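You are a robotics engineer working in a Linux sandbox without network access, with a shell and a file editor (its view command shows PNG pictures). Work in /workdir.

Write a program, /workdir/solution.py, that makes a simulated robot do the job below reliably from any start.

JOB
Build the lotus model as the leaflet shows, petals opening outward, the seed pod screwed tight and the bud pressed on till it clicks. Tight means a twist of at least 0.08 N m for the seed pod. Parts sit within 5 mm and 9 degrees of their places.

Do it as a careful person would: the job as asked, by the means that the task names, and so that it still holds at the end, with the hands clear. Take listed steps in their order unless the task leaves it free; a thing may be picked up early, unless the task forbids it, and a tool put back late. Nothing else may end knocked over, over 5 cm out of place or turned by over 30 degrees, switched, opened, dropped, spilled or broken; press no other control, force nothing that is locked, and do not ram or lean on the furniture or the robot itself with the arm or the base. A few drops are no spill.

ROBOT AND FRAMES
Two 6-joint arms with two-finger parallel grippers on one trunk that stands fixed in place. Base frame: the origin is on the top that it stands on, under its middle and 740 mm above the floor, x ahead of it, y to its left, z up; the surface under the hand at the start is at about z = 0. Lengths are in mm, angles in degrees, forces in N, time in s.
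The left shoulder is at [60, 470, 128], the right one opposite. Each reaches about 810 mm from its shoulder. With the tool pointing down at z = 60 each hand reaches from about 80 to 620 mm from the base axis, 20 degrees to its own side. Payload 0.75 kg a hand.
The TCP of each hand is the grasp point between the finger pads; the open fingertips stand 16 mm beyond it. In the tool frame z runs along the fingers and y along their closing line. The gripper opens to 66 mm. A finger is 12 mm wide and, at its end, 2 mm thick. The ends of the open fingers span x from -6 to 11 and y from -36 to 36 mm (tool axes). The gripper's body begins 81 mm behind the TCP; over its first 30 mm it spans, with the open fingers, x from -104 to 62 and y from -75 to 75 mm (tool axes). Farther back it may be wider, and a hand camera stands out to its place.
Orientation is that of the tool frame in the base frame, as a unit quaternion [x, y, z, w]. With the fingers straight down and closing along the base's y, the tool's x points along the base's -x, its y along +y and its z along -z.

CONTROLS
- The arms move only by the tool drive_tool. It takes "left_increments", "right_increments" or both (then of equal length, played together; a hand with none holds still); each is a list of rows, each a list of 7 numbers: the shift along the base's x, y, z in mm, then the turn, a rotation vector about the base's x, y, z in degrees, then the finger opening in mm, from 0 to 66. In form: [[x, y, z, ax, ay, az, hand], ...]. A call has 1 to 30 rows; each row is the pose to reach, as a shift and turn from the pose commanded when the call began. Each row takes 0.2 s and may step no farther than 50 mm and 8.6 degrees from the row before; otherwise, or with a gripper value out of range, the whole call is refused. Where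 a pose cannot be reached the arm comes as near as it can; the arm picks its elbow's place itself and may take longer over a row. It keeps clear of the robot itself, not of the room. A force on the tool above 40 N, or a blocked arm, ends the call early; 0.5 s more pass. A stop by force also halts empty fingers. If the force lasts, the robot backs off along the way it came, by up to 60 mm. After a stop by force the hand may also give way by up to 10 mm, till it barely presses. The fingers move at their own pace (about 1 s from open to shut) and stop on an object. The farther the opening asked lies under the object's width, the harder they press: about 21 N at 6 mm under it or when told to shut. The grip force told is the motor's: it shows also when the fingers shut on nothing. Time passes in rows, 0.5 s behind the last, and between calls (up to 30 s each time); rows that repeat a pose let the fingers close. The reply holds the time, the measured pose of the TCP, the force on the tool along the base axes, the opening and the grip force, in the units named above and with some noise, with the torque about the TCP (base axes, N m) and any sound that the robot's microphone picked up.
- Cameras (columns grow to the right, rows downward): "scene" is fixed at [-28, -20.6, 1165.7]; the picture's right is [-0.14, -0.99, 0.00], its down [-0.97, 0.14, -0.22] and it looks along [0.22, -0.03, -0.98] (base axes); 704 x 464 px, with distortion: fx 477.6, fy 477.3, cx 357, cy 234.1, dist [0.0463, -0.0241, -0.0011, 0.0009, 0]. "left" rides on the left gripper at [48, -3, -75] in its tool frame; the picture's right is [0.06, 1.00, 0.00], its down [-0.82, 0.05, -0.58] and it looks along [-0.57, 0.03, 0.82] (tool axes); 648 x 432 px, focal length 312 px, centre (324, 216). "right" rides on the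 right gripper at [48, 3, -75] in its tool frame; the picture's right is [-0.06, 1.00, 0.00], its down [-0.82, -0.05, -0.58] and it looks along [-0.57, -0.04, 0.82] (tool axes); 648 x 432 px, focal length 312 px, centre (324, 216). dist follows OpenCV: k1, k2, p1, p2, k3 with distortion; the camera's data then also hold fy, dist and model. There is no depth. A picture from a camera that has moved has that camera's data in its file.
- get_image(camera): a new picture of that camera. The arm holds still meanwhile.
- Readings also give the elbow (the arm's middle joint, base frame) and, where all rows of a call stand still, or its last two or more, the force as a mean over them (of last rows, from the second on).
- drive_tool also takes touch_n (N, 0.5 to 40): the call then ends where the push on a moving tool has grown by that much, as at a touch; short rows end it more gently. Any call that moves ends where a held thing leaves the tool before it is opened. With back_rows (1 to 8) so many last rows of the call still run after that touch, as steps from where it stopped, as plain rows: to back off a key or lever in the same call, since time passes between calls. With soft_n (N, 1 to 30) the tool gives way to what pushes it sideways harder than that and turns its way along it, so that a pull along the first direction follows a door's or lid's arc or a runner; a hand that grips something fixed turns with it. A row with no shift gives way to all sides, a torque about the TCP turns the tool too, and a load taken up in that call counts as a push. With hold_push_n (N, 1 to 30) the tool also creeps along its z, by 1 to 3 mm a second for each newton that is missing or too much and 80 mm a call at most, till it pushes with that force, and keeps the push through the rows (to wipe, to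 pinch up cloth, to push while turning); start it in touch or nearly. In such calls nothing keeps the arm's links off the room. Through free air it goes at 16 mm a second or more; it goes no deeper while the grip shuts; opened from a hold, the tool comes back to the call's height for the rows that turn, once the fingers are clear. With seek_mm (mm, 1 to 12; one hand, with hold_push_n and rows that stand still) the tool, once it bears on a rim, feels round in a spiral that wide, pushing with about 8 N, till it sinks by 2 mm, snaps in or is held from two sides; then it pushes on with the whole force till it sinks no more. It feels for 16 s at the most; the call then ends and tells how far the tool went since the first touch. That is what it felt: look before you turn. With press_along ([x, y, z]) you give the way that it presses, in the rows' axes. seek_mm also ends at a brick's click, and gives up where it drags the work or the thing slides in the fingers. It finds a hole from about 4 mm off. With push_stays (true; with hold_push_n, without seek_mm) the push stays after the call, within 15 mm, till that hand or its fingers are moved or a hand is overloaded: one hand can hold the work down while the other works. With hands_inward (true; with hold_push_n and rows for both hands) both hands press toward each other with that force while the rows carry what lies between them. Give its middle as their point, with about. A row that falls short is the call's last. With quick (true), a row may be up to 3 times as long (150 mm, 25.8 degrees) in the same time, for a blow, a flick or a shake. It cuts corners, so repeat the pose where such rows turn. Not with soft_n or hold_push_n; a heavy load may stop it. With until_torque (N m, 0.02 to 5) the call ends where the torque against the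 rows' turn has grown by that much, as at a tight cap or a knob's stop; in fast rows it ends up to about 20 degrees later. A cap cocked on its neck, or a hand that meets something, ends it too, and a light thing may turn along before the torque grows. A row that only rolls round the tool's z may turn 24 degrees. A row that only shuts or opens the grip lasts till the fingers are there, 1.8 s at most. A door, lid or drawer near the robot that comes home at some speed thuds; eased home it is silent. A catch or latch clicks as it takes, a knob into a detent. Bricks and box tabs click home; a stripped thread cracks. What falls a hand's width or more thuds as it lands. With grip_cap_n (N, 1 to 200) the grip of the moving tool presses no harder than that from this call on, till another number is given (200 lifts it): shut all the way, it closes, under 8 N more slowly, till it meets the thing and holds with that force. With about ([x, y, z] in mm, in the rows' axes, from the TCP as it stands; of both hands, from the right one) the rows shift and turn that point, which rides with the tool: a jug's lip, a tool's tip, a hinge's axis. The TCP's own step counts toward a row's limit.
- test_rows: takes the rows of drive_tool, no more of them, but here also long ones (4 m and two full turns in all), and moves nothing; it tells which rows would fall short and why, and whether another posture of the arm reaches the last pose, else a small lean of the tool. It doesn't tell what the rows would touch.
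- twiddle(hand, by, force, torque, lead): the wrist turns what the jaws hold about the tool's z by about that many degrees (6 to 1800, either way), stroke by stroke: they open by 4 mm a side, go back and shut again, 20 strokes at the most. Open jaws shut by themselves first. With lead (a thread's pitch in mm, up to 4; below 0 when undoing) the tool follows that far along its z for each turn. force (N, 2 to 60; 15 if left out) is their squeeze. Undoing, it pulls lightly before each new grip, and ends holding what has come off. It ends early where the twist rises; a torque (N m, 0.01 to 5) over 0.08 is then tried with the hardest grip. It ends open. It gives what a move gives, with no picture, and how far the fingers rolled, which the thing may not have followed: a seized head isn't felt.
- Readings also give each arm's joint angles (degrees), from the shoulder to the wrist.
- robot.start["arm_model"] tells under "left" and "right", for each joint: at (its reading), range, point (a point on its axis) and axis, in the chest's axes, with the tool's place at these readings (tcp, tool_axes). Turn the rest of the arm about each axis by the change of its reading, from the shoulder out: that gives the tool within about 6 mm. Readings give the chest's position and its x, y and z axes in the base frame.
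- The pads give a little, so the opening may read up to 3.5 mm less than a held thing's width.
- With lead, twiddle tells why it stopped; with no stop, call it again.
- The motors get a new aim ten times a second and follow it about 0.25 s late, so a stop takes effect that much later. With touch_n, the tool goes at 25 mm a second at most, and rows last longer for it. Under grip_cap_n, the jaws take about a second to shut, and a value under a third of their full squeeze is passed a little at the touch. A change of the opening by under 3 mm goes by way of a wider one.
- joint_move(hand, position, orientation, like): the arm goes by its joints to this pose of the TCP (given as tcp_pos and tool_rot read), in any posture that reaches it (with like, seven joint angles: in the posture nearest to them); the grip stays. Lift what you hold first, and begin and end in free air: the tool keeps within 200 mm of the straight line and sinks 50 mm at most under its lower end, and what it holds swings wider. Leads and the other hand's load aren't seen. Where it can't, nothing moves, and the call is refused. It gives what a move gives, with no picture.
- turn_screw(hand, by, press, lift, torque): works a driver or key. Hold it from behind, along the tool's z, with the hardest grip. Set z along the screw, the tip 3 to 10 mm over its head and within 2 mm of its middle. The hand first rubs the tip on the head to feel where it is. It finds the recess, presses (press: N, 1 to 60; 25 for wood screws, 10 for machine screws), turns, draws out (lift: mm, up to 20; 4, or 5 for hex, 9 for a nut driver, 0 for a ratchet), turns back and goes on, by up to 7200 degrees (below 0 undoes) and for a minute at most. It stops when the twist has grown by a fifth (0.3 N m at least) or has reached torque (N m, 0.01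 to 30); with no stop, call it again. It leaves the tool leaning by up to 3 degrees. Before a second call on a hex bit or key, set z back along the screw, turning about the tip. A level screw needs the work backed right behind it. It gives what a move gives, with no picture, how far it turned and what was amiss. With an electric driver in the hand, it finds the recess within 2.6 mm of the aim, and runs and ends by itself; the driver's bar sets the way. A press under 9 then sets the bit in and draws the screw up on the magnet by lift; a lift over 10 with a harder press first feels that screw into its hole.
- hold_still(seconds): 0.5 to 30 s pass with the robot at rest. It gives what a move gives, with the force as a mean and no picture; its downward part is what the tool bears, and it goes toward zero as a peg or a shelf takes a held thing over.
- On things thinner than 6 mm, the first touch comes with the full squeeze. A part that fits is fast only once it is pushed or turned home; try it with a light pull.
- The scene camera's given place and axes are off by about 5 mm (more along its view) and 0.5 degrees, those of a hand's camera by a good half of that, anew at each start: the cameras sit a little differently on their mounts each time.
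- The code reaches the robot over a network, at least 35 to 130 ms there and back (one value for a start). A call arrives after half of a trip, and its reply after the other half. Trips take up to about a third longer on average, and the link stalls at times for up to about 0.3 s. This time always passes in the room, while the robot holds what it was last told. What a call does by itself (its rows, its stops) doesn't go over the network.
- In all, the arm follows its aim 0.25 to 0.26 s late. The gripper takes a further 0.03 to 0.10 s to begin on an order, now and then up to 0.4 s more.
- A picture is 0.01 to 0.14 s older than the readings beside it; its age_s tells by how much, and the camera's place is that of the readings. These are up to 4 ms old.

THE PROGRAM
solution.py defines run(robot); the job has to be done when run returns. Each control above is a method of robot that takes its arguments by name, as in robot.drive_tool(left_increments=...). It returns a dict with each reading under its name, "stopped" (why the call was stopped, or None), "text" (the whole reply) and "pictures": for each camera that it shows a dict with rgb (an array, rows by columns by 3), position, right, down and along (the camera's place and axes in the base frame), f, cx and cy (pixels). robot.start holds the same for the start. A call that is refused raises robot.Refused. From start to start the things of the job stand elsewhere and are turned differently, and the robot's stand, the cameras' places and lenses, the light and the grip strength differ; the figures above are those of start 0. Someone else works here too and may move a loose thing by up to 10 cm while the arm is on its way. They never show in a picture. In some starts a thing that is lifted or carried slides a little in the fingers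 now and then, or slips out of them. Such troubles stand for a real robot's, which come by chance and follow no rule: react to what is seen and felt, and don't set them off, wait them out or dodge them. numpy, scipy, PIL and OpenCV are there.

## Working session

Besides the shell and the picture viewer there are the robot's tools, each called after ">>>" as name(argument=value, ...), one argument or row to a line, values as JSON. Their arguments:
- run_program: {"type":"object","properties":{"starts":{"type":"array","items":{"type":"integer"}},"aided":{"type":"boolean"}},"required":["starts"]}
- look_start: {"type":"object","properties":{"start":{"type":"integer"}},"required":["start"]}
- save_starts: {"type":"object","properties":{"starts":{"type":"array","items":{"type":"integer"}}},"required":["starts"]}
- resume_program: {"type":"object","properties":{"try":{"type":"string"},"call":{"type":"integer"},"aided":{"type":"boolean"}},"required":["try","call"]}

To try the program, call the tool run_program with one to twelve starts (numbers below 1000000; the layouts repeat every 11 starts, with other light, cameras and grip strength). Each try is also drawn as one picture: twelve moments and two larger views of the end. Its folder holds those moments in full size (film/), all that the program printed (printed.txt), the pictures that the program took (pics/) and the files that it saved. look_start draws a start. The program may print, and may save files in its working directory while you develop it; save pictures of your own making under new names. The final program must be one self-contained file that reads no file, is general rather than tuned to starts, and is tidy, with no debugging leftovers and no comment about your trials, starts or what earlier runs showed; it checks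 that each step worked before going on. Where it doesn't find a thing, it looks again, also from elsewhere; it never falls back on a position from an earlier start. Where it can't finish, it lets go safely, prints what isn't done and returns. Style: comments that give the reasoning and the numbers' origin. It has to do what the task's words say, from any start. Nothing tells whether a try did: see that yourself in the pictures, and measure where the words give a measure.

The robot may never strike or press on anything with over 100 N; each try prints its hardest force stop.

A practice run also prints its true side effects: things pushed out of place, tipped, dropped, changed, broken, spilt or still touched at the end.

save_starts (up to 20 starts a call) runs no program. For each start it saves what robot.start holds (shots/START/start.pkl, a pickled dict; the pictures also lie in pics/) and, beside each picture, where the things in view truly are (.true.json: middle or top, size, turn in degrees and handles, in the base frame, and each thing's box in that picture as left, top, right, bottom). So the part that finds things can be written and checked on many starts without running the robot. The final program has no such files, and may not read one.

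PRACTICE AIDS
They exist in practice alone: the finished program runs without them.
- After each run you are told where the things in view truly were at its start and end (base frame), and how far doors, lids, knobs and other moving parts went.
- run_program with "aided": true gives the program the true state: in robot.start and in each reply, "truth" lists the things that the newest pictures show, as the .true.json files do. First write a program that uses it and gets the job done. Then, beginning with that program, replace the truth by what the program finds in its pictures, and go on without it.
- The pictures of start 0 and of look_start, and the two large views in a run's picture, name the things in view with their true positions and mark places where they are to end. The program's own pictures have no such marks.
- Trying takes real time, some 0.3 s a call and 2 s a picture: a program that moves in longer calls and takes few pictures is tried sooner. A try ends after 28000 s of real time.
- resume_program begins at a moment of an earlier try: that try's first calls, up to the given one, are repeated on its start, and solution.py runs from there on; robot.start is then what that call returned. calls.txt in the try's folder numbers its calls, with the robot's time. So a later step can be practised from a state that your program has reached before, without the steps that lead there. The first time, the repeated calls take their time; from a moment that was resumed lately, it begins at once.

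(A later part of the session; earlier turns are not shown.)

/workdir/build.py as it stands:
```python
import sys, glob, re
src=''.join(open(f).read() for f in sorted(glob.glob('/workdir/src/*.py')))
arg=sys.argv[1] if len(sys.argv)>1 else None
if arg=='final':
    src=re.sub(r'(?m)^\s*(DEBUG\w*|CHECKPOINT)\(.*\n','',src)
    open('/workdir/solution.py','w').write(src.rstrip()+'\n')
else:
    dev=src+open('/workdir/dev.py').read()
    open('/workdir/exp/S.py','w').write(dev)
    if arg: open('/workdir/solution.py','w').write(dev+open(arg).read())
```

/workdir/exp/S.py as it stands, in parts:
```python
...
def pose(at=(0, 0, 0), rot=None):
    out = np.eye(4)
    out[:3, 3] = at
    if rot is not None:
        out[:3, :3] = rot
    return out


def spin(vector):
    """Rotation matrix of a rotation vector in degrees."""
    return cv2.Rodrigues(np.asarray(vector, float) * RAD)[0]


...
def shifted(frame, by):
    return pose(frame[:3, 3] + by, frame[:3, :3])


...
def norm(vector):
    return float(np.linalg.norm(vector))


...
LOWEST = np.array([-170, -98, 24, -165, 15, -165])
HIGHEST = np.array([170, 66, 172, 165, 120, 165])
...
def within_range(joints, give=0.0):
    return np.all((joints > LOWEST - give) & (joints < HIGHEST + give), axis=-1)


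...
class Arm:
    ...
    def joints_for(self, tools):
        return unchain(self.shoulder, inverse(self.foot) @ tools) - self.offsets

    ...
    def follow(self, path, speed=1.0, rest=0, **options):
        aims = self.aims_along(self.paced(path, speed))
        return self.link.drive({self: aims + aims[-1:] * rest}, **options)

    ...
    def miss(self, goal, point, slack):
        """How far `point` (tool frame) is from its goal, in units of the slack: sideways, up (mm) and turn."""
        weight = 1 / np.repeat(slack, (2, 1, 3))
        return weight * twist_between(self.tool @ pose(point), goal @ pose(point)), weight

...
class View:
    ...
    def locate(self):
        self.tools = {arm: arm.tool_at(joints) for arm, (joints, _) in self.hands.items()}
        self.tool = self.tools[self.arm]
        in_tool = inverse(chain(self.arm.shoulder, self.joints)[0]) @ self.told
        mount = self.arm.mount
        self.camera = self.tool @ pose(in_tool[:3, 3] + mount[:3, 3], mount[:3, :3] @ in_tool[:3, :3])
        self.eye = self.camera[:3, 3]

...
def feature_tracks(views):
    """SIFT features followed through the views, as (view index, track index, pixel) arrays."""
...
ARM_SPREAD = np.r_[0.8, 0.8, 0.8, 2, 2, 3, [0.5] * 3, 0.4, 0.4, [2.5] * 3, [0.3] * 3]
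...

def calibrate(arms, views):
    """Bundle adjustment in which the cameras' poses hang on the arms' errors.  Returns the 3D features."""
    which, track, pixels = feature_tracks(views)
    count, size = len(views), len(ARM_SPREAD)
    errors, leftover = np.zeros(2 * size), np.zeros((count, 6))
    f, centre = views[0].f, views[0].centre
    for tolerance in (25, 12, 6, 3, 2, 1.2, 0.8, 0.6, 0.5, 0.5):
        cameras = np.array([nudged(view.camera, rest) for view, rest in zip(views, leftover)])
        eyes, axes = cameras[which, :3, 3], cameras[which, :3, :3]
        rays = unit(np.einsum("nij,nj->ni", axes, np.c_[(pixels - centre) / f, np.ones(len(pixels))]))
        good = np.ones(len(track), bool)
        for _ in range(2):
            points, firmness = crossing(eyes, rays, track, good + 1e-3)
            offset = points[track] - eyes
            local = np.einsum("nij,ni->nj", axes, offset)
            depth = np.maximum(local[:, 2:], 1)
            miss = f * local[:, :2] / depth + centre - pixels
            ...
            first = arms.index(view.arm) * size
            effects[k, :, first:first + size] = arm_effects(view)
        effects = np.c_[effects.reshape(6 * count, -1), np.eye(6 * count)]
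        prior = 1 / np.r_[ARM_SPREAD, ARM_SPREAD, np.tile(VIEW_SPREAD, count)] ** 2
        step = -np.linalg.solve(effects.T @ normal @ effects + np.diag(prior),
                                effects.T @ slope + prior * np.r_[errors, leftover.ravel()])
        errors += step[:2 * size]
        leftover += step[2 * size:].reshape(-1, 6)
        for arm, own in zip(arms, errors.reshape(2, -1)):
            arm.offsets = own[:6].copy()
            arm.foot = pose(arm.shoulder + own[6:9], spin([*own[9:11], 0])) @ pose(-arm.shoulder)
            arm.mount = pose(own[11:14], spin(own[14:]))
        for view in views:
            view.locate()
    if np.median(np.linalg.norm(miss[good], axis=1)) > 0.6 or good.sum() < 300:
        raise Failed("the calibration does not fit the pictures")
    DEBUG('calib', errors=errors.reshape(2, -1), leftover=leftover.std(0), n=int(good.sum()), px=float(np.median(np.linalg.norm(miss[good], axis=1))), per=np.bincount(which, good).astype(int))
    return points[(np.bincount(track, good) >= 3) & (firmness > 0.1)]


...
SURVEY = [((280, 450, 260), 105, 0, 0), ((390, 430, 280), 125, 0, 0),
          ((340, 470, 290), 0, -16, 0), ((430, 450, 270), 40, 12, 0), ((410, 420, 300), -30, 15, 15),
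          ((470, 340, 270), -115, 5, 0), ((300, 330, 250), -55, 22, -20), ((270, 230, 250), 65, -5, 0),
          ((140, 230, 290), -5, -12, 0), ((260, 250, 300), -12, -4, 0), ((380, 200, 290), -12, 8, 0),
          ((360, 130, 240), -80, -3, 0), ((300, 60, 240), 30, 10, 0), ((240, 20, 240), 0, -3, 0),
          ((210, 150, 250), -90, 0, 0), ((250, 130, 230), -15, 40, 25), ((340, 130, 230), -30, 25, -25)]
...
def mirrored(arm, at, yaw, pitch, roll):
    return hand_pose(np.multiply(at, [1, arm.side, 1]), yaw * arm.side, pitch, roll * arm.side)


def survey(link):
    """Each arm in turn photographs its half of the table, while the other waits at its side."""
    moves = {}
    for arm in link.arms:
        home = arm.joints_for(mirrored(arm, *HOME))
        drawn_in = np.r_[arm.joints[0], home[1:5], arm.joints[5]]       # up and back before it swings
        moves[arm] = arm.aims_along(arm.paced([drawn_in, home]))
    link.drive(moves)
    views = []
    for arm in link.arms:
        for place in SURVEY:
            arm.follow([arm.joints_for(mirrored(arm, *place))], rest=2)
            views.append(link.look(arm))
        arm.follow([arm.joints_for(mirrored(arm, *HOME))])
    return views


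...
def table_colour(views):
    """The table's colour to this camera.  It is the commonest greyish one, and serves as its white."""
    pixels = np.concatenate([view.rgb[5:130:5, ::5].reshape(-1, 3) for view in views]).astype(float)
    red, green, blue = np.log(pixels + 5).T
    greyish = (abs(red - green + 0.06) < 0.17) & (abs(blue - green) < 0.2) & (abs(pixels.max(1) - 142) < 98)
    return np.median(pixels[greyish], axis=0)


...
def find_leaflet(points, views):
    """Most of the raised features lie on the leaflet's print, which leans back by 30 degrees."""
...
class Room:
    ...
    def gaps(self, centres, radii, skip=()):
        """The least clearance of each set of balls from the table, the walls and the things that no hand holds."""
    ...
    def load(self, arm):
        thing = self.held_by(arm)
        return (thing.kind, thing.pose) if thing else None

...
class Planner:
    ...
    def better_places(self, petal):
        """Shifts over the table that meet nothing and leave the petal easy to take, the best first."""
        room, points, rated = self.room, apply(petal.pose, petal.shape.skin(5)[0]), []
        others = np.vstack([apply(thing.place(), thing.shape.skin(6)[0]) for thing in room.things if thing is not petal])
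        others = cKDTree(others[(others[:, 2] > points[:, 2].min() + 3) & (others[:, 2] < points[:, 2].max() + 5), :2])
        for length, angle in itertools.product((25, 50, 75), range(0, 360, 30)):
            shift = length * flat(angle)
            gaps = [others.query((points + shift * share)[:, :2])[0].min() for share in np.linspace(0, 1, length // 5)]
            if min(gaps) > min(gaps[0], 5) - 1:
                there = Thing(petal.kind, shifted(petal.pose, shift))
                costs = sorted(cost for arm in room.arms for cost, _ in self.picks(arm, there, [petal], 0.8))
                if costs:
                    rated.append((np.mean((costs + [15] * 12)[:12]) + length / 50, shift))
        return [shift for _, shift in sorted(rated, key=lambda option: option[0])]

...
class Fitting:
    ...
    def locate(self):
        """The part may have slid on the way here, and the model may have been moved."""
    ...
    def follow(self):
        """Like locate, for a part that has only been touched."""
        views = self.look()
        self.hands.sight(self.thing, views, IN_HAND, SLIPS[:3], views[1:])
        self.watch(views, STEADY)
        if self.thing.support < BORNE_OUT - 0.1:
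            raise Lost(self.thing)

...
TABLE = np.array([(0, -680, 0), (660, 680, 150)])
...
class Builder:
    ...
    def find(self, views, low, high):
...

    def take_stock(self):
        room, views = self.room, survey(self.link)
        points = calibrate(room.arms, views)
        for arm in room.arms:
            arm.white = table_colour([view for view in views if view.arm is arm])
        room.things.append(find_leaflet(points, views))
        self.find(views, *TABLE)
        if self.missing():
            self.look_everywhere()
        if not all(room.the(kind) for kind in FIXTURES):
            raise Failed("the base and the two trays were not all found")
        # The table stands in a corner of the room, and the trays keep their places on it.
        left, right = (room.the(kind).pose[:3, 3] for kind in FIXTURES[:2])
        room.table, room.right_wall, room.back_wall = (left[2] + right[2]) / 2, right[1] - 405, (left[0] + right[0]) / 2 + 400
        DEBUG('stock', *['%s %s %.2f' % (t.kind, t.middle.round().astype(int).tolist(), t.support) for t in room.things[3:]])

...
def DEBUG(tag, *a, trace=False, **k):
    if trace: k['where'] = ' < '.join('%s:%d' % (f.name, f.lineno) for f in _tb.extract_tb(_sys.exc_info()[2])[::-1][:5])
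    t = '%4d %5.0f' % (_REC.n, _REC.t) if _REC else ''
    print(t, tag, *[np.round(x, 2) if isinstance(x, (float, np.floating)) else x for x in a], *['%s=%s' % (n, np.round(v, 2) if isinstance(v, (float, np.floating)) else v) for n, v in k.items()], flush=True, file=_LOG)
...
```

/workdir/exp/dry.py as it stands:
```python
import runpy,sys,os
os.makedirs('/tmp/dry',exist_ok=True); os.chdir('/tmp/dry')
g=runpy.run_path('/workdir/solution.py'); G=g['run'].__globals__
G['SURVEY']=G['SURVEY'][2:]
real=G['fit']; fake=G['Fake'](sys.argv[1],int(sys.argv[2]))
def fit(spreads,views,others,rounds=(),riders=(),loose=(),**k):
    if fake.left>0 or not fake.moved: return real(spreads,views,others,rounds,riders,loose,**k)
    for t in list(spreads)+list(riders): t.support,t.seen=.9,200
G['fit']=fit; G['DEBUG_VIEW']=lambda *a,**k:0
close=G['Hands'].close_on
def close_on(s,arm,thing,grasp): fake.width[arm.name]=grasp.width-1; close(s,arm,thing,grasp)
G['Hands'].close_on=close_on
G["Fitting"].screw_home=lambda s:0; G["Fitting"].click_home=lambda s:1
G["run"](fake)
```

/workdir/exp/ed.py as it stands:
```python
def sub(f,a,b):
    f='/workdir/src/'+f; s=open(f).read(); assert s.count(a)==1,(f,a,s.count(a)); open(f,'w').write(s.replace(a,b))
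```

```bash
cd /workdir && cat /tmp/d3a.txt /tmp/d3b.txt | grep -oE "^L [0-9]+|drag petal[^;]*|[a-z]+ FAIL" | tr '\n' ' ' | sed 's/L /\nL /g'; echo; cat dev.py; cat exp/full.py; grep -E "TROUBLE|drag [lr]|failed|Trace|Error|END" runs/016_start33/log.txt | sed 's/where=.*//' | cut -c1-200
```

```text
L 0 drag petal right [ 450. -352.    3.] by [ 38. -65.   0.] lean 40 (1s) 
L 1 drag petal left [195. 388.   3.] by [ -0. -50.   0.] lean 40 (2s) 
L 2 drag petal right [ 404. -355.   13.] by [ 0. 50.  0.] lean 20 (0s) 
L 3 
L 4 
L 5 
L 6 
L 7 
L 8 
L 9 
L 10 drag petal right [487. -53.   3.] by [-43. -25.   0.] lean 20 (1s) 

# ======================= development only
import pickle as _pk, time as _time, os as _os, traceback as _tb
np.set_printoptions(precision=2, suppress=True, linewidth=170)
_REC = None; _LOG = None
def DEBUG(tag, *a, trace=False, **k):
    if trace: k['where'] = ' < '.join('%s:%d' % (f.name, f.lineno) for f in _tb.extract_tb(_sys.exc_info()[2])[::-1][:5])
    t = '%4d %5.0f' % (_REC.n, _REC.t) if _REC else ''
    print(t, tag, *[np.round(x, 2) if isinstance(x, (float, np.floating)) else x for x in a], *['%s=%s' % (n, np.round(v, 2) if isinstance(v, (float, np.floating)) else v) for n, v in k.items()], flush=True, file=_LOG)
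class Recorder:
    def __init__(s, robot):
        global _REC, _LOG
        _LOG = open('log.txt', 'w')
        s._r = robot; s.start = robot.start; s.Refused = robot.Refused; s.n = 0; s.t = robot.start.get('time', 0); _REC = s
        s._f = open('rec.pkl', 'wb'); _pk.dump(robot.start, s._f); s.truth = robot.start.get('truth'); s.seen = set(robot.start)
    def __getattr__(s, name):
        def f(**kw):
            r = getattr(s._r, name)(**kw); s.n += 1; s.t = r.get('time', s.t); s.truth = r.get('truth', s.truth)
            o = {k: v for k, v in r.items() if k != 'text'}
            if 'pictures' in o: o['pictures'] = {c: dict(p, rgb=cv2.imencode('.png', p['rgb'], [cv2.IMWRITE_PNG_COMPRESSION, 1])[1]) for c, p in o['pictures'].items()}
            _pk.dump((name, kw, o), s._f); s._f.flush()
            extra = {k: v for k, v in r.items() if k not in s.seen and k not in ('taken', 'truth', 'pictures') and 'allow a turn' not in k and 'mean force' not in k and 'so far' not in k}
            if extra or r['stopped']: DEBUG('   reply', name, r['stopped'], extra)
            return r
        return f
def checkpoint(name, obj):
    _publish()
    link = obj.link if hasattr(obj, 'link') else obj; r = link.robot; link.robot = None
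    _os.makedirs('ck', exist_ok=True); _pk.dump((_REC.n, obj), open(name + '.ck', 'wb')); link.robot = r
class _U(_pk.Unpickler):
    def find_class(s, m, n): return globals()[n] if n in globals() and isinstance(globals()[n], type) else super().find_class(m, n)
def restore(path, robot=None):
    n, obj = _U(open(path, 'rb')).load(); link = obj.link if hasattr(obj, 'link') else obj; link.robot = robot
    if robot is not None: robot.n = n
    return obj
import sys as _sys, types as _types
def _publish():
    m = _sys.modules.setdefault('S', _types.ModuleType('S'))
    for k, v in list(globals().items()):
        if isinstance(v, type) and v.__module__ in (__name__, 'S'): v.__module__ = 'S'; setattr(m, k, v)

def records(run):
    f = open('/workdir/runs/%s/rec.pkl' % run, 'rb'); start = _pk.load(f)
    def gen():
        while True:
            try: name, kw, r = _pk.load(f)
            except EOFError: return
            yield name, kw, r
    return start, gen()
def unpack(r):
    if 'pictures' in r: r = dict(r, pictures={c: dict(p, rgb=cv2.imdecode(p['rgb'], 1)) for c, p in r['pictures'].items()})
    return r
class Replay:
    class Refused(Exception): pass
    def __init__(s, run): s.start, s.g = records(run); s.n = 0
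    def __getattr__(s, name):
        def f(**kw):
            n, k, r = next(s.g); s.n += 1
            assert n == name, (s.n, n, name)
            return unpack(r)
        return f
def all_views(run, link, first=0, skip=0):
    """views of a recorded run with the calibration of link; dict call number -> View"""
    start, g = records(run); out = {}
    for a in link.arms: a.read(start)
    for n, (name, kw, r) in enumerate(g, first + 1):
        if 'left_tcp_pos' in r:
            for a in link.arms: a.read(r)
        if name == 'get_image' and kw['camera'] != 'scene' and n > skip:
            a = link.arms[HANDS.index(kw['camera'])]; out[n] = View(a, unpack(r)['pictures'][a.name]); out[n].truth = r.get('truth')
    return out

class Fake:
    """replays the first n calls of a run, then moves ideally and repeats the last picture"""
    class Refused(Exception): pass
    def __init__(s, run, n): s.rp = Replay(run); s.start = s.rp.start; s.left = n; s.last = s.start; s.pic = dict(s.start['pictures']); s.moved = False; s.aim = {}; s.width = {h: 0 for h in HANDS}
    def __getattr__(s, name):
        def f(**kw):
            if s.left > 0:
                s.left -= 1; r = getattr(s.rp, name)(**kw)
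                if 'left_tcp_pos' in r: s.last = r
                return r
            if name == 'get_image': return dict(stopped=None, pictures=s.pic)
            r = dict(s.last); r['stopped'] = None; r['text'] = ''; s.moved = True
            for h in HANDS:
                rows = kw.get(h + '_increments')
                if rows:
                    sh = np.array([60, 470 if h == 'left' else -470, 128.]); j = np.array(r[h + '_joint angles'])[READ_SLOTS] * READ_SIGNS[h]; A = Arm.__new__(Arm); A.shoulder = sh; A.extra_friction = 0; T0 = chain(sh, s.aim.get(h, j - A.sag(j)))[0]; prev = T0
                    for row in rows:
                        T = nudged(T0, np.array(row[:6])); d = twist_between(prev, T); prev = T
                        assert norm(d[:3]) <= 50 and norm(d[3:]) <= 8.6, d
                        s.aim[h] = unchain(sh, T); to = s.aim[h] + A.sag(j); j = np.clip(j, to - A.friction(j), to + A.friction(j)); T = chain(sh, j)[0]
                    q = np.zeros(7); q[READ_SLOTS] = j * READ_SIGNS[h]
                    r.update({h + '_joint angles': list(q), h + '_tcp_pos': list(T[:3, 3]), h + '_tool_rot': list(Rotation.from_matrix(T[:3, :3]).as_quat()), h + '_opening': rows[-1][6] or s.width[h]})
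                    r['time'] += 0.2 * len(rows) + 0.5
            s.last = r; return r
        return f

_LAST = {}; NOVIEW = False
def DEBUG_FIT(things, views, normal, shifts):
    _LAST['shifts'] = shifts
    c = np.linalg.inv(normal)
    for i, t in enumerate(things): t.doubt = np.sqrt(np.diag(c))[6 * i:6 * i + 6]
def DEBUG_FIRSTS(spreads): _LAST['firsts'] = [t.pose for t in spreads]
def moved(thing, first):
    at = FINGERTIPS if isinstance(thing.holder, Arm) else apply(first, thing.shape.centre)
    return np.r_[apply(thing.pose @ inverse(first), at) - at, twist_between(first, thing.pose)[3:]].round(1)
def DEBUG_VIEW(tag, view, things, others=()):
    if _REC is None: return
    if isinstance(view, list): return [DEBUG_VIEW(tag + ' ' + v.arm.name[0], v, things, others) for v in view]
    if NOVIEW: return
    im = cv2.resize(view.rgb, None, fx=2, fy=2, interpolation=cv2.INTER_CUBIC)
    for th in things:
        T = shifted(th.place(view), view.shift * (view.arm not in th.carriers())); p, a, k = th.shape.outline(apply(inverse(T), view.eye), 1.5); P = apply(T, p)
        ok = view.frames(P); ok[ok] = unhidden(view.eye, (P + 2 * unit(view.eye - P))[ok], blockers(view, [o for o in others if o is not th]))
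        for q, kk in zip(view.project(P[ok]) * 2 + .5, k[ok]): im[int(q[1] + .5):int(q[1] + 2.5), int(q[0] + .5):int(q[0] + 2.5)] = [(255, 0, 0), (0, 0, 255), (0, 255, 255)][kk]
    _os.makedirs('dv', exist_ok=True); cv2.imwrite('dv/%04d_%s.jpg' % (_REC.n, tag.replace(' ', '_')), im[..., ::-1], [cv2.IMWRITE_JPEG_QUALITY, 88])
def CHECKPOINT(name, obj):
    if _REC: checkpoint('ck/%04d_%s' % (_REC.n, name), obj)

_run = run
def dev_run(robot):
    import resource
    robot = Recorder(robot)
    try: _run(robot)
    except Exception: _tb.print_exc(file=_LOG); print(_tb.format_exc()[-300:])
    DEBUG('END', cpu=_time.process_time(), mb=resource.getrusage(0).ru_maxrss // 1024)
run = dev_run
_recover = Builder.recover
def _logged(s, *a):
    try: _recover(s, *a)
    except Failed as e: DEBUG('TROUBLE in recover', e, trace=True); raise
Builder.recover = _logged

VERBOSE = False
def DEBUG_FIND(*a, **k):
    if VERBOSE: DEBUG(*a, **k)

 403   728 TROUBLE a move was cut short (stopped in row 13 (left hand): the held thing left the tool; the commanded pose is now the measured one) 
 559   970 drag left [178.  46.   6.] [50.  0.  0.] cost=7.14
 593  1036 TROUBLE the fingers did not close on the large petal 
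 610  1055 TROUBLE the fingers did not close on the large petal 
 626  1073 TROUBLE the fingers did not close on the large petal 
 631  1080 drag left [227.  43.   5.] [-22.  12.   0.] cost=13.09
 670  1151 TROUBLE the large petal is not where it was 
1021  1716 drag right [ 451. -352.    3.] [ 38. -65.   0.] cost=0.73
1039  1756 TROUBLE no way was found to take up the small petal 
1043  1760 drag right [ 455. -358.    3.] [ 25. -43.   0.] cost=0.45
1138  1924 TROUBLE the base is not where it was 
1220  2054 END cpu=155.16 mb=246
```

```bash
cd /workdir/exp && cat > p.py <<'EOF'
from ed import sub
sub('75_plan.py', """            gaps = [others.query((points + shift * share)[:, :2])[0].min() for share in np.linspace(0, 1, length // 5)]
            if min(gaps) > min(gaps[0], 5) - 1:
""", """            crowded = [(others.query((points + shift * share)[:, :2])[0] < 5).sum() for share in np.linspace(0, 1, length // 5)]
            if max(crowded) <= 1.15 * crowded[0] + 1:       # drawn against a tray, it would push the tray along
""")
sub('30_calib.py', '''def survey(link):
    """Each arm in turn photographs its half of the table, while the other waits at its side."""
''', '''def survey(link, aside):
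    """Each arm in turn photographs its half of the table, from its places shifted `aside`; the other one waits."""
''')
sub('30_calib.py', "arm.follow([arm.joints_for(mirrored(arm, *place))], rest=2)", "arm.follow([arm.joints_for(shifted(mirrored(arm, *place), aside))], rest=2)")
sub('30_calib.py', """    which, track, pixels = feature_tracks(views)
    count, size = len(views), len(ARM_SPREAD)
    errors, leftover = np.zeros(2 * size), np.zeros((count, 6))
    f, centre = views[0].f, views[0].centre
""", """    count, size = len(views), len(ARM_SPREAD)
    errors, leftover = np.zeros(2 * size), np.zeros((count, 6))
    f, centre = views[0].f, views[0].centre
    adopt(errors, arms, views)
    which, track, pixels = feature_tracks(views)
""")
sub('30_calib.py', """        for arm, own in zip(arms, errors.reshape(2, -1)):
            arm.offsets = own[:6].copy()
            arm.foot = pose(arm.shoulder + own[6:9], spin([*own[9:11], 0])) @ pose(-arm.shoulder)
            arm.mount = pose(own[11:14], spin(own[14:]))
        for view in views:
            view.locate()
    if np.median(np.linalg.norm(miss[good], axis=1)) > 0.6 or good.sum() < 300:
""", """        adopt(errors, arms, views)
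    if good.sum() < 300 or np.median(np.linalg.norm(miss[good], axis=1)) > 0.6:
        adopt(0 * errors, arms, views)
""")
sub('30_calib.py', """def calibrate(arms, views):
""", """def adopt(errors, arms, views):
    for arm, own in zip(arms, errors.reshape(2, -1)):
        arm.offsets = own[:6].copy()
        arm.foot = pose(arm.shoulder + own[6:9], spin([*own[9:11], 0])) @ pose(-arm.shoulder)
        arm.mount = pose(own[11:14], spin(own[14:]))
    for view in views:
        view.locate()


def calibrate(arms, views):
""")
sub('90_job.py', """    def take_stock(self):
        room, views = self.room, survey(self.link)
        points = calibrate(room.arms, views)
        for arm in room.arms:
            arm.white = table_colour([view for view in views if view.arm is arm])
        room.things.append(find_leaflet(points, views))
        self.find(views, *TABLE)
""", """    def get_bearings(self, aside):
        \"\"\"Surveys the table, calibrates the arms on the pictures and finds the leaflet; returns the pictures.\"\"\"
        views = survey(self.link, aside)
        points = calibrate(self.room.arms, views)
        for arm in self.room.arms:
            arm.white = table_colour([view for view in views if view.arm is arm])
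        self.room.things.append(find_leaflet(points, views))
        return views

    def take_stock(self):
        room = self.room
        try:
            views = self.get_bearings(0 * X)
        except Failed:
            DEBUG('TROUBLE survey', trace=True)
            views = self.get_bearings(Z * 12 - X * 12)
        self.find(views, *TABLE)
""")
EOF
python3 p.py && cd .. && python3 build.py && cd exp && export OMP_NUM_THREADS=1 OPENBLAS_NUM_THREADS=1 && cat > t.py <<'EOF'
from S import *
class R: pass
link=pickle=None
import pickle
link,known=pickle.load(open('/tmp/known11.pkl','rb'))
for a in link.arms:
    a.offsets=np.zeros(6); a.foot=np.eye(4)
    for d in (0*X, Z*12-X*12):
        j=np.array([a.joints_for(shifted(mirrored(a,*p),d)) for p in SURVEY])
        print(a.name, within_range(j).all(), (j-LOWEST).min(0).round(), (HIGHEST-j).min(0).round())
EOF
python3 t.py; (python3 d3.py 11 12 13 21 > /tmp/d3a.txt 2>&1 & python3 dry.py 009_start11 63 > /tmp/d3b.txt 2>&1; wait); cat /tmp/d3a.txt | grep -oE "^L [0-9]+|drag petal[^;]*|[a-z]+ FAIL" | tr '\n' ' ' | sed 's/L /\nL /g'; tail -5 /tmp/d3b.txt | cut -c1-300; grep -E "TROUBLE|drag [lr]|failed|Trace|Error|END" /tmp/dry/log.txt | cut -c1-200 | head
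```

```text
left True [ 92.  70.  21. 153.  49.  33.] [170.  37.  57. 126.   4.  67.]
left True [ 90.  68.  19. 153.  52.  33.] [170.  37.  58. 126.   2.  67.]
right True [170.  70.  21. 126.  49.  67.] [ 92.  37.  57. 153.   4.  33.]
right True [170.  68.  19. 126.  52.  67.] [ 90.  37.  58. 153.   2.  33.]

L 0 drag petal right [ 450. -352.    3.] by [ 38. -65.   0.] lean 40 (1s) 
L 1 drag petal left [195. 388.   3.] by [ -0. -50.   0.] lean 40 (3s) 
L 2 drag petal right [ 404. -355.   13.] by [ 0. 75.  0.] lean 20 (1s) 
L 10 drag petal right [487. -53.   3.] by [-43. -25.   0.] lean 20 (2s) The lotus is built.
 702   976 drag right [ 450. -352.    3.] [ 38. -65.   0.] cost=1.62
 847  1188 END cpu=96.42 mb=276
```

```bash
cd /workdir && python3 build.py exp/full.py && cp solution.py exp/sol017.py && free -m
```

```text
               total        used        free      shared  buff/cache   available
Mem:            3987         425        2653          13        1191        3561
Swap:              0           0           0
```

>>> run_program(
  starts=[44,45,57,47,48,49,50,51,52,53,54],
)

```text
start 44: the program ran to its end; ended at 1190 s after 675 calls; force stops 0; side effects: none; picture: runs/017_start44/film.png
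truly, at the start (base frame, mm): blue pond base middle [216.0, -109.0, 13.0], turned 16.0 degrees; flower stem middle [363.0, 83.0, 70.0], turned -90.0 degrees; large petal middle [179.0, 48.0, 7.0], turned 43.0 degrees; large petal middle [496.0, 258.0, 3.0], turned -68.0 degrees; large petal middle [315.0, 163.0, 25.0], turned -19.0 degrees; large petal middle [420.0, 359.0, 3.0], turned 1.0 degrees; large petal middle [55.0, 322.0, 3.0], turned 43.0 degrees; large petal middle [149.0, 143.0, 3.0], turned 65.0 degrees; small petal middle [394.0, -452.0, 10.0], turned -171.0 degrees; small petal middle [450.0, -350.0, 3.0], turned 29.0 degrees; small petal middle [226.0, -535.0, 5.0], turned 142.0 degrees; small petal middle [292.0, -498.0, 19.0], turned -112.0 degrees; small petal middle [282.0, -593.0, 3.0], turned -42.0 degrees; small petal middle [356.0, -573.0, 3.0], turned 142.0 degrees; yellow stamen ring middle [300.0, -332.0, 20.0], turned 25.0 degrees; bud stalk middle [391.0, -395.0, 84.0], turned -90.0 degrees
truly, at the end (base frame, mm): blue pond base middle [216.0, -109.0, 13.0], turned 16.0 degrees; flower stem middle [184.0, -105.0, 64.0], turned 135.0 degrees; large petal middle [179.0, 48.0, 7.0], turned 43.0 degrees; large petal middle [199.0, -163.0, 117.0], turned -75.0 degrees; large petal middle [241.0, -121.0, 117.0], turned -15.0 degrees; large petal middle [126.0, -90.0, 117.0], turned 165.0 degrees; large petal middle [227.0, -64.0, 117.0], turned 45.0 degrees; large petal middle [141.0, -147.0, 117.0], turned -135.0 degrees; small petal middle [395.0, -452.0, 10.0], turned -171.0 degrees; small petal middle [450.0, -350.0, 3.0], turned 29.0 degrees; small petal middle [226.0, -535.0, 5.0], turned 142.0 degrees; small petal middle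 [292.0, -498.0, 19.0], turned -112.0 degrees; small petal middle [282.0, -593.0, 3.0], turned -42.0 degrees; small petal middle [356.0, -573.0, 3.0], turned 142.0 degrees; yellow stamen ring middle [184.0, -105.0, 112.0], turned -87.0 degrees; bud stalk middle [391.0, -395.0, 84.0], turned -90.0 degrees
Stopped: no way was found to take up the large petal.
Not done: not mounted: large petal (1); not mounted: small petal (6); not mounted: bud stalk (1); not mounted: bud (1).

start 45: the program ran to its end; ended at 1805 s after 1035 calls; force stops 2, the hardest at 49 N; side effects: none; picture: runs/017_start45/film.png
truly, at the start (base frame, mm): blue pond base middle [315.0, 46.0, 13.0], turned -89.0 degrees; flower stem middle [415.0, 285.0, 66.0], turned -96.0 degrees; large petal middle [357.0, 527.0, 7.0], turned -68.0 degrees; large petal middle [368.0, 402.0, 25.0], turned 37.0 degrees; large petal middle [188.0, 388.0, 3.0], turned -119.0 degrees; large petal middle [552.0, 416.0, 3.0], turned -69.0 degrees; large petal middle [209.0, 496.0, 6.0], turned -29.0 degrees; large petal middle [123.0, 35.0, 3.0], turned -4.0 degrees; small petal middle [464.0, -369.0, 10.0], turned 138.0 degrees; small petal middle [482.0, -39.0, 3.0], turned -34.0 degrees; small petal middle [326.0, -440.0, 3.0], turned -34.0 degrees; small petal middle [477.0, -198.0, 9.0], turned 154.0 degrees; small petal middle [425.0, -138.0, 32.0], turned 157.0 degrees; small petal middle [395.0, -241.0, 18.0], turned -102.0 degrees; yellow stamen ring middle [166.0, -320.0, 12.0], turned 25.0 degrees; bud stalk middle [441.0, -245.0, 84.0], turned -90.0 degrees
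truly, at the end (base frame, mm): blue pond base middle [315.0, 46.0, 13.0], turned -89.0 degrees; flower stem middle [326.0, 77.0, 64.0], turned 152.0 degrees; large petal middle [298.0, 24.0, 117.0], turned -118.0 degrees; large petal middle [294.0, 127.0, 117.0], turned 122.0 degrees; large petal middle [385.0, 79.0, 117.0], turned 2.0 degrees; large petal middle [357.0, 26.0, 117.0], turned -58.0 degrees; large petal middle [354.0, 129.0, 117.0], turned 62.0 degrees; large petal middle [266.0, 75.0, 117.0], turned -178.0 degrees; small petal middle [298.0, 59.0, 124.0], turned -148.0 degrees; small petal middle [356.0, 62.0, 124.0], turned -28.0 degrees; small petal middle [325.0, 110.0, 124.0], turned 92.0 degrees; small petal middle [354.0, 94.0, 124.0], turned 32.0 degrees; small petal middle [296.0, 92.0, 124.0], turned 152.0 degrees; small petal middle [326.0, 43.0, 124.0], turned -88.0 degrees; yellow stamen ring middle [326.0, 77.0, 112.0], turned 110.0 degrees; bud stalk middle [340.0, -32.0, 78.0], turned -90.0 degrees
The lotus is built.

start 57: the program ran to its end; ended at 1786 s after 979 calls; force stops 0; side effects: none; picture: runs/017_start57/film.png
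truly, at the start (base frame, mm): blue pond base middle [307.0, -27.0, 13.0], turned -90.0 degrees; flower stem middle [183.0, -22.0, 58.0], turned -92.0 degrees; large petal middle [177.0, 359.0, 3.0], turned -17.0 degrees; large petal middle [287.0, 116.0, 11.0], turned -115.0 degrees; large petal middle [124.0, 161.0, 3.0], turned -10.0 degrees; large petal middle [432.0, 385.0, 11.0], turned 118.0 degrees; large petal middle [480.0, 97.0, 3.0], turned 93.0 degrees; large petal middle [164.0, 284.0, 3.0], turned -166.0 degrees; small petal middle [341.0, -516.0, 3.0], turned 82.0 degrees; small petal middle [288.0, -189.0, 11.0], turned -81.0 degrees; small petal middle [206.0, -460.0, 3.0], turned 85.0 degrees; small petal middle [278.0, -494.0, 3.0], turned -4.0 degrees; small petal middle [399.0, -358.0, 11.0], turned 86.0 degrees; small petal middle [492.0, -396.0, 7.0], turned -176.0 degrees; yellow stamen ring middle [98.0, -210.0, 12.0], turned -4.0 degrees; bud stalk middle [441.0, -345.0, 84.0], turned -90.0 degrees
truly, at the end (base frame, mm): blue pond base middle [307.0, -27.0, 13.0], turned -90.0 degrees; flower stem middle [319.0, 3.0, 64.0], turned -90.0 degrees; large petal middle [348.0, 55.0, 117.0], turned 60.0 degrees; large petal middle [349.0, -48.0, 117.0], turned -60.0 degrees; large petal middle [378.0, 3.0, 117.0], turned 0.0 degrees; large petal middle [290.0, -48.0, 117.0], turned -120.0 degrees; large petal middle [289.0, 54.0, 117.0], turned 120.0 degrees; large petal middle [259.0, 3.0, 117.0], turned -180.0 degrees; small petal middle [290.0, 20.0, 124.0], turned 150.0 degrees; small petal middle [348.0, 20.0, 124.0], turned 30.0 degrees; small petal middle [150.0, -500.0, 3.0], turned 21.0 degrees; small petal middle [290.0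, -14.0, 124.0], turned -150.0 degrees; small petal middle [319.0, -30.0, 124.0], turned -90.0 degrees; small petal middle [319.0, 36.0, 124.0], turned 90.0 degrees; yellow stamen ring middle [319.0, 4.0, 112.0], turned 153.0 degrees; bud stalk middle [442.0, -342.0, 84.0], turned -89.0 degrees
Stopped: no way was found to take up the small petal.
Not done: not mounted: small petal (1); not mounted: bud stalk (1); not mounted: bud (1).

start 47: the program ran to its end; ended at 1738 s after 1035 calls; force stops 0; side effects: none; picture: runs/017_start47/film.png
truly, at the start (base frame, mm): blue pond base middle [293.0, 44.0, 13.0], turned -87.0 degrees; flower stem middle [461.0, 124.0, 58.0], turned -115.0 degrees; large petal middle [209.0, 390.0, 7.0], turned 26.0 degrees; large petal middle [193.0, 282.0, 3.0], turned -74.0 degrees; large petal middle [365.0, 216.0, 11.0], turned -33.0 degrees; large petal middle [325.0, 556.0, 3.0], turned 107.0 degrees; large petal middle [340.0, 327.0, 18.0], turned 166.0 degrees; large petal middle [456.0, 538.0, 3.0], turned 70.0 degrees; small petal middle [461.0, 12.0, 3.0], turned 143.0 degrees; small petal middle [446.0, -401.0, 3.0], turned -158.0 degrees; small petal middle [249.0, -111.0, 11.0], turned -158.0 degrees; small petal middle [189.0, -247.0, 3.0], turned 78.0 degrees; small petal middle [435.0, -283.0, 11.0], turned -4.0 degrees; small petal middle [493.0, -278.0, 3.0], turned 100.0 degrees; yellow stamen ring middle [472.0, -52.0, 12.0], turned -151.0 degrees; bud stalk middle [441.0, -245.0, 84.0], turned -90.0 degrees
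truly, at the end (base frame, mm): blue pond base middle [293.0, 44.0, 13.0], turned -87.0 degrees; flower stem middle [304.0, 75.0, 64.0], turned 93.0 degrees; large petal middle [364.0, 79.0, 117.0], turned 3.0 degrees; large petal middle [245.0, 71.0, 117.0], turned -177.0 degrees; large petal middle [337.0, 25.0, 117.0], turned -57.0 degrees; large petal middle [331.0, 128.0, 117.0], turned 63.0 degrees; large petal middle [277.0, 22.0, 117.0], turned -117.0 degrees; large petal middle [272.0, 124.0, 117.0], turned 123.0 degrees; small petal middle [334.0, 60.0, 124.0], turned -27.0 degrees; small petal middle [305.0, 41.0, 124.0], turned -86.0 degrees; small petal middle [274.0, 89.0, 124.0], turned 153.0 degrees; small petal middle [302.0, 108.0, 124.0], turned 93.0 degrees; small petal middle [276.0, 57.0, 124.0], turned -147.0 degrees; small petal middle [332.0, 93.0, 124.0], turned 33.0 degrees; yellow stamen ring middle [304.0, 75.0, 112.0], turned -111.0 degrees; bud stalk middle [321.0, -34.0, 78.0], turned -85.0 degrees
The lotus is built.

start 48: the program ran to its end; ended at 1721 s after 1054 calls; force stops 0; side effects: none; picture: runs/017_start48/film.png
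truly, at the start (base frame, mm): blue pond base middle [375.0, 80.0, 13.0], turned 176.0 degrees; flower stem middle [413.0, 233.0, 70.0], turned -90.0 degrees; large petal middle [325.0, 460.0, 11.0], turned 109.0 degrees; large petal middle [166.0, 239.0, 3.0], turned -129.0 degrees; large petal middle [320.0, 222.0, 11.0], turned -56.0 degrees; large petal middle [445.0, 458.0, 11.0], turned 73.0 degrees; large petal middle [165.0, 346.0, 3.0], turned 36.0 degrees; large petal middle [486.0, 307.0, 3.0], turned 65.0 degrees; small petal middle [367.0, -442.0, 3.0], turned 69.0 degrees; small petal middle [226.0, -236.0, 6.0], turned 106.0 degrees; small petal middle [435.0, -203.0, 11.0], turned -38.0 degrees; small petal middle [217.0, -57.0, 3.0], turned 159.0 degrees; small petal middle [220.0, -328.0, 6.0], turned 173.0 degrees; small petal middle [236.0, -131.0, 7.0], turned 58.0 degrees; yellow stamen ring middle [326.0, -201.0, 20.0], turned -127.0 degrees; bud stalk middle [441.0, -245.0, 84.0], turned -90.0 degrees
truly, at the end (base frame, mm): blue pond base middle [375.0, 80.0, 13.0], turned 176.0 degrees; flower stem middle [404.0, 66.0, 64.0], turned -4.0 degrees; large petal middle [355.0, 99.0, 117.0], turned 146.0 degrees; large petal middle [454.0, 33.0, 117.0], turned -34.0 degrees; large petal middle [400.0, 6.0, 117.0], turned -94.0 degrees; large petal middle [351.0, 40.0, 117.0], turned -154.0 degrees; large petal middle [458.0, 92.0, 117.0], turned 26.0 degrees; large petal middle [408.0, 125.0, 117.0], turned 86.0 degrees; small petal middle [386.0, 38.0, 124.0], turned -124.0 degrees; small petal middle [437.0, 63.0, 124.0], turned -4.0 degrees; small petal middle [419.0, 36.0, 124.0], turned -64.0 degrees; small petal middle [423.0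, 94.0, 124.0], turned 56.0 degrees; small petal middle [371.0, 68.0, 124.0], turned 176.0 degrees; small petal middle [390.0, 96.0, 124.0], turned 116.0 degrees; yellow stamen ring middle [404.0, 66.0, 112.0], turned -80.0 degrees; bud stalk middle [294.0, 61.0, 78.0], turned -48.0 degrees
The lotus is built.

start 49: the program ran to its end; ended at 1767 s after 1036 calls; force stops 0; side effects: none; picture: runs/017_start49/film.png
truly, at the start (base frame, mm): blue pond base middle [274.0, 93.0, 13.0], turned 175.0 degrees; flower stem middle [463.0, 104.0, 58.0], turned 78.0 degrees; large petal middle [205.0, 341.0, 3.0], turned -145.0 degrees; large petal middle [200.0, 555.0, 3.0], turned 62.0 degrees; large petal middle [412.0, 233.0, 31.0], turned 151.0 degrees; large petal middle [388.0, 321.0, 21.0], turned 0.0 degrees; large petal middle [490.0, 373.0, 6.0], turned -8.0 degrees; large petal middle [324.0, 589.0, 3.0], turned 33.0 degrees; small petal middle [217.0, -327.0, 3.0], turned 71.0 degrees; small petal middle [337.0, -406.0, 3.0], turned -5.0 degrees; small petal middle [187.0, -174.0, 3.0], turned 175.0 degrees; small petal middle [312.0, -72.0, 10.0], turned -133.0 degrees; small petal middle [488.0, -325.0, 6.0], turned -25.0 degrees; yellow stamen ring middle [523.0, -212.0, 12.0], turned 122.0 degrees; bud stalk middle [441.0, -245.0, 84.0], turned -90.0 degrees; round lotus leaf middle [413.0, -86.0, 41.0], turned -86.0 degrees
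truly, at the end (base frame, mm): blue pond base middle [274.0, 93.0, 13.0], turned 175.0 degrees; flower stem middle [302.0, 79.0, 64.0], turned -125.0 degrees; large petal middle [308.0, 138.0, 117.0], turned 85.0 degrees; large petal middle [356.0, 104.0, 117.0], turned 25.0 degrees; large petal middle [297.0, 20.0, 117.0], turned -95.0 degrees; large petal middle [351.0, 45.0, 117.0], turned -35.0 degrees; large petal middle [249.0, 53.0, 117.0], turned -155.0 degrees; large petal middle [253.0, 112.0, 117.0], turned 145.0 degrees; small petal middle [288.0, 109.0, 124.0], turned 115.0 degrees; small petal middle [317.0, 49.0, 124.0], turned -65.0 degrees; small petal middle [336.0, 76.0, 124.0], turned -5.0 degrees; small petal middle [321.0, 106.0, 124.0], turned 55.0 degrees; small petal middle [284.0, 51.0, 124.0], turned -125.0 degrees; small petal middle [269.0, 83.0, 124.0], turned 175.0 degrees; yellow stamen ring middle [303.0, 78.0, 112.0], turned 110.0 degrees; bud stalk middle [193.0, 76.0, 78.0], turned 14.0 degrees
The lotus is built.

start 50: the program ran to its end; ended at 3753 s after 2153 calls; force stops 0; side effects: none; picture: runs/017_start50/film.png
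truly, at the start (base frame, mm): blue pond base middle [328.0, -40.0, 13.0], turned -90.0 degrees; flower stem middle [495.0, 368.0, 58.0], turned -153.0 degrees; large petal middle [187.0, 118.0, 3.0], turned -100.0 degrees; large petal middle [237.0, 455.0, 3.0], turned 179.0 degrees; large petal middle [433.0, 56.0, 3.0], turned -13.0 degrees; large petal middle [126.0, 299.0, 3.0], turned -23.0 degrees; large petal middle [409.0, 431.0, 6.0], turned 98.0 degrees; large petal middle [425.0, 257.0, 11.0], turned 83.0 degrees; small petal middle [448.0, -164.0, 9.0], turned -128.0 degrees; small petal middle [199.0, -77.0, 3.0], turned 148.0 degrees; small petal middle [341.0, -289.0, 11.0], turned -136.0 degrees; small petal middle [204.0, -334.0, 3.0], turned -77.0 degrees; small petal middle [449.0, -457.0, 10.0], turned -163.0 degrees; small petal middle [380.0, -500.0, 7.0], turned 109.0 degrees; yellow stamen ring middle [522.0, -313.0, 12.0], turned -90.0 degrees; bud stalk middle [441.0, -345.0, 84.0], turned -90.0 degrees
truly, at the end (base frame, mm): blue pond base middle [328.0, -40.0, 13.0], turned -90.0 degrees; flower stem middle [340.0, -10.0, 64.0], turned 90.0 degrees; large petal middle [310.0, -61.0, 117.0], turned -120.0 degrees; large petal middle [311.0, 42.0, 117.0], turned 120.0 degrees; large petal middle [370.0, -61.0, 117.0], turned -60.0 degrees; large petal middle [399.0, -12.0, 117.0], turned 0.0 degrees; large petal middle [281.0, -11.0, 117.0], turned 180.0 degrees; large petal middle [370.0, 41.0, 117.0], turned 60.0 degrees; small petal middle [339.0, -43.0, 124.0], turned -90.0 degrees; small petal middle [311.0, 6.0, 124.0], turned 150.0 degrees; small petal middle [369.0, -26.0, 124.0], turned -30.0 degrees; small petal middle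 [311.0, -26.0, 124.0], turned -150.0 degrees; small petal middle [369.0, 7.0, 124.0], turned 30.0 degrees; small petal middle [340.0, 23.0, 124.0], turned 90.0 degrees; yellow stamen ring middle [340.0, -10.0, 112.0], turned -43.0 degrees; bud stalk middle [352.0, -119.0, 78.0], turned -136.0 degrees
Stopped: the large petal was not found.
Not done: not mounted: large petal (2); not mounted: small petal (3); the seed pod sits askew or too high.

start 51: the program ran to its end; ended at 1667 s after 1029 calls; force stops 0; side effects: none; picture: runs/017_start51/film.png
truly, at the start (base frame, mm): blue pond base middle [393.0, 66.0, 13.0], turned -3.0 degrees; flower stem middle [413.0, 233.0, 70.0], turned -90.0 degrees; large petal middle [530.0, 561.0, 3.0], turned 119.0 degrees; large petal middle [531.0, 376.0, 3.0], turned 134.0 degrees; large petal middle [337.0, 201.0, 10.0], turned -101.0 degrees; large petal middle [334.0, 601.0, 3.0], turned 75.0 degrees; large petal middle [396.0, 349.0, 18.0], turned 19.0 degrees; large petal middle [200.0, 380.0, 3.0], turned -120.0 degrees; small petal middle [313.0, -240.0, 11.0], turned -88.0 degrees; small petal middle [226.0, 48.0, 3.0], turned 122.0 degrees; small petal middle [498.0, -225.0, 6.0], turned -169.0 degrees; small petal middle [333.0, -166.0, 11.0], turned -179.0 degrees; small petal middle [212.0, -369.0, 6.0], turned 29.0 degrees; small petal middle [198.0, -201.0, 3.0], turned -61.0 degrees; yellow stamen ring middle [231.0, -290.0, 16.0], turned 21.0 degrees; bud stalk middle [441.0, -245.0, 84.0], turned -90.0 degrees
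truly, at the end (base frame, mm): blue pond base middle [393.0, 66.0, 13.0], turned -3.0 degrees; flower stem middle [363.0, 80.0, 64.0], turned -123.0 degrees; large petal middle [311.0, 52.0, 117.0], turned -152.0 degrees; large petal middle [313.0, 112.0, 117.0], turned 147.0 degrees; large petal middle [360.0, 21.0, 117.0], turned -93.0 degrees; large petal middle [366.0, 139.0, 117.0], turned 87.0 degrees; large petal middle [413.0, 48.0, 117.0], turned -33.0 degrees; large petal middle [416.0, 108.0, 117.0], turned 28.0 degrees; small petal middle [378.0, 50.0, 124.0], turned -62.0 degrees; small petal middle [346.0, 52.0, 124.0], turned -123.0 degrees; small petal middle [381.0, 108.0, 124.0], turned 57.0 degrees; small petal middle [348.0, 109.0, 124.0], turned 117.0 degrees; small petal middle [396.0, 79.0, 124.0], turned -3.0 degrees; small petal middle [330.0, 81.0, 124.0], turned 177.0 degrees; yellow stamen ring middle [363.0, 79.0, 112.0], turned -77.0 degrees; bud stalk middle [472.0, 87.0, 78.0], turned -125.0 degrees
The lotus is built.

start 52: the program ran to its end; ended at 1814 s after 1045 calls; force stops 0; side effects: none; picture: runs/017_start52/film.png
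truly, at the start (base frame, mm): blue pond base middle [375.0, 59.0, 13.0], turned -19.0 degrees; flower stem middle [454.0, 504.0, 58.0], turned -89.0 degrees; large petal middle [341.0, 593.0, 3.0], turned -58.0 degrees; large petal middle [300.0, 386.0, 41.0], turned 0.0 degrees; large petal middle [330.0, 277.0, 11.0], turned -85.0 degrees; large petal middle [197.0, 283.0, 3.0], turned -127.0 degrees; large petal middle [202.0, 376.0, 3.0], turned -154.0 degrees; large petal middle [459.0, 222.0, 9.0], turned -135.0 degrees; small petal middle [203.0, 68.0, 3.0], turned -23.0 degrees; small petal middle [211.0, -286.0, 3.0], turned -55.0 degrees; small petal middle [402.0, -94.0, 12.0], turned -26.0 degrees; small petal middle [387.0, -396.0, 8.0], turned 72.0 degrees; small petal middle [272.0, -400.0, 3.0], turned -34.0 degrees; small petal middle [393.0, -291.0, 19.0], turned 105.0 degrees; yellow stamen ring middle [593.0, -286.0, 12.0], turned -87.0 degrees; bud stalk middle [441.0, -245.0, 84.0], turned -90.0 degrees
truly, at the end (base frame, mm): blue pond base middle [375.0, 59.0, 13.0], turned -19.0 degrees; flower stem middle [351.0, 80.0, 64.0], turned -79.0 degrees; large petal middle [312.0, 125.0, 117.0], turned 131.0 degrees; large petal middle [292.0, 69.0, 117.0], turned -169.0 degrees; large petal middle [390.0, 36.0, 117.0], turned -49.0 degrees; large petal middle [370.0, 137.0, 117.0], turned 71.0 degrees; large petal middle [409.0, 92.0, 117.0], turned 11.0 degrees; large petal middle [331.0, 24.0, 117.0], turned -109.0 degrees; small petal middle [325.0, 59.0, 124.0], turned -139.0 degrees; small petal middle [375.0, 102.0, 124.0], turned 41.0 degrees; small petal middle [357.0, 48.0, 124.0], turned -79.0 degrees; small petal middle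 [319.0, 91.0, 124.0], turned 161.0 degrees; small petal middle [344.0, 113.0, 124.0], turned 101.0 degrees; small petal middle [382.0, 71.0, 124.0], turned -19.0 degrees; yellow stamen ring middle [351.0, 81.0, 112.0], turned -70.0 degrees; bud stalk middle [458.0, 56.0, 78.0], turned -117.0 degrees
The lotus is built.

start 53: the program ran to its end; ended at 1707 s after 1001 calls; force stops 0; side effects: none; picture: runs/017_start53/film.png
truly, at the start (base frame, mm): blue pond base middle [340.0, -36.0, 13.0], turned -91.0 degrees; flower stem middle [512.0, 284.0, 58.0], turned -164.0 degrees; large petal middle [187.0, 214.0, 3.0], turned 82.0 degrees; large petal middle [298.0, 143.0, 11.0], turned -7.0 degrees; large petal middle [232.0, 395.0, 4.0], turned -105.0 degrees; large petal middle [601.0, 328.0, 3.0], turned -84.0 degrees; large petal middle [177.0, 107.0, 3.0], turned 103.0 degrees; large petal middle [418.0, 263.0, 11.0], turned 50.0 degrees; small petal middle [276.0, -237.0, 11.0], turned 144.0 degrees; small petal middle [314.0, -157.0, 21.0], turned 65.0 degrees; small petal middle [425.0, -444.0, 11.0], turned -92.0 degrees; small petal middle [503.0, -346.0, 3.0], turned -5.0 degrees; small petal middle [339.0, -532.0, 3.0], turned 33.0 degrees; small petal middle [222.0, -434.0, 3.0], turned -90.0 degrees; yellow stamen ring middle [567.0, -321.0, 12.0], turned 157.0 degrees; bud stalk middle [441.0, -345.0, 84.0], turned -90.0 degrees
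truly, at the end (base frame, mm): blue pond base middle [327.0, -19.0, 13.0], turned -85.0 degrees; flower stem middle [337.0, 12.0, 64.0], turned 95.0 degrees; large petal middle [362.0, 66.0, 117.0], turned 65.0 degrees; large petal middle [370.0, -37.0, 117.0], turned -55.0 degrees; large petal middle [396.0, 17.0, 117.0], turned 5.0 degrees; large petal middle [303.0, 61.0, 117.0], turned 125.0 degrees; large petal middle [277.0, 7.0, 117.0], turned -175.0 degrees; large petal middle [312.0, -42.0, 117.0], turned -115.0 degrees; small petal middle [306.0, 26.0, 124.0], turned 155.0 degrees; small petal middle [367.0, -2.0, 124.0], turned -25.0 degrees; small petal middle [364.0, 31.0, 124.0], turned 35.0 degrees; small petal middle [334.0, 45.0, 124.0], turned 95.0 degrees; small petal middle [340.0, -21.0, 124.0], turned -85.0 degrees; small petal middle [309.0, -7.0, 124.0], turned -145.0 degrees; yellow stamen ring middle [337.0, 12.0, 112.0], turned -159.0 degrees; bud stalk middle [358.0, -96.0, 78.0], turned -129.0 degrees
The lotus is built.

start 54: the program ran to its end; ended at 1682 s after 1053 calls; force stops 0; side effects: none; picture: runs/017_start54/film.png
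truly, at the start (base frame, mm): blue pond base middle [355.0, 0.0, 13.0], turned -87.0 degrees; flower stem middle [368.0, 186.0, 66.0], turned -172.0 degrees; large petal middle [592.0, 357.0, 3.0], turned 114.0 degrees; large petal middle [299.0, 364.0, 12.0], turned -92.0 degrees; large petal middle [221.0, 47.0, 3.0], turned 99.0 degrees; large petal middle [487.0, 518.0, 3.0], turned 159.0 degrees; large petal middle [471.0, 360.0, 9.0], turned 125.0 degrees; large petal middle [263.0, 154.0, 11.0], turned -122.0 degrees; small petal middle [321.0, -280.0, 13.0], turned 112.0 degrees; small petal middle [183.0, -160.0, 3.0], turned 66.0 degrees; small petal middle [446.0, -465.0, 3.0], turned -85.0 degrees; small petal middle [490.0, -56.0, 3.0], turned 143.0 degrees; small petal middle [295.0, -223.0, 11.0], turned -134.0 degrees; small petal middle [212.0, -227.0, 7.0], turned 2.0 degrees; yellow stamen ring middle [188.0, -327.0, 12.0], turned -77.0 degrees; bud stalk middle [441.0, -295.0, 84.0], turned -90.0 degrees
truly, at the end (base frame, mm): blue pond base middle [355.0, 0.0, 13.0], turned -87.0 degrees; flower stem middle [366.0, 30.0, 64.0], turned 94.0 degrees; large petal middle [332.0, 79.0, 117.0], turned 124.0 degrees; large petal middle [425.0, 35.0, 117.0], turned 4.0 degrees; large petal middle [399.0, -19.0, 117.0], turned -56.0 degrees; large petal middle [391.0, 84.0, 117.0], turned 64.0 degrees; large petal middle [306.0, 26.0, 117.0], turned -176.0 degrees; large petal middle [340.0, -23.0, 117.0], turned -116.0 degrees; small petal middle [369.0, -3.0, 124.0], turned -86.0 degrees; small petal middle [336.0, 45.0, 124.0], turned 154.0 degrees; small petal middle [393.0, 49.0, 124.0], turned 34.0 degrees; small petal middle [396.0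, 16.0, 124.0], turned -26.0 degrees; small petal middle [338.0, 12.0, 124.0], turned -146.0 degrees; small petal middle [363.0, 64.0, 124.0], turned 94.0 degrees; yellow stamen ring middle [366.0, 30.0, 112.0], turned -179.0 degrees; bud stalk middle [384.0, -77.0, 78.0], turned -82.0 degrees
The lotus is built.
```

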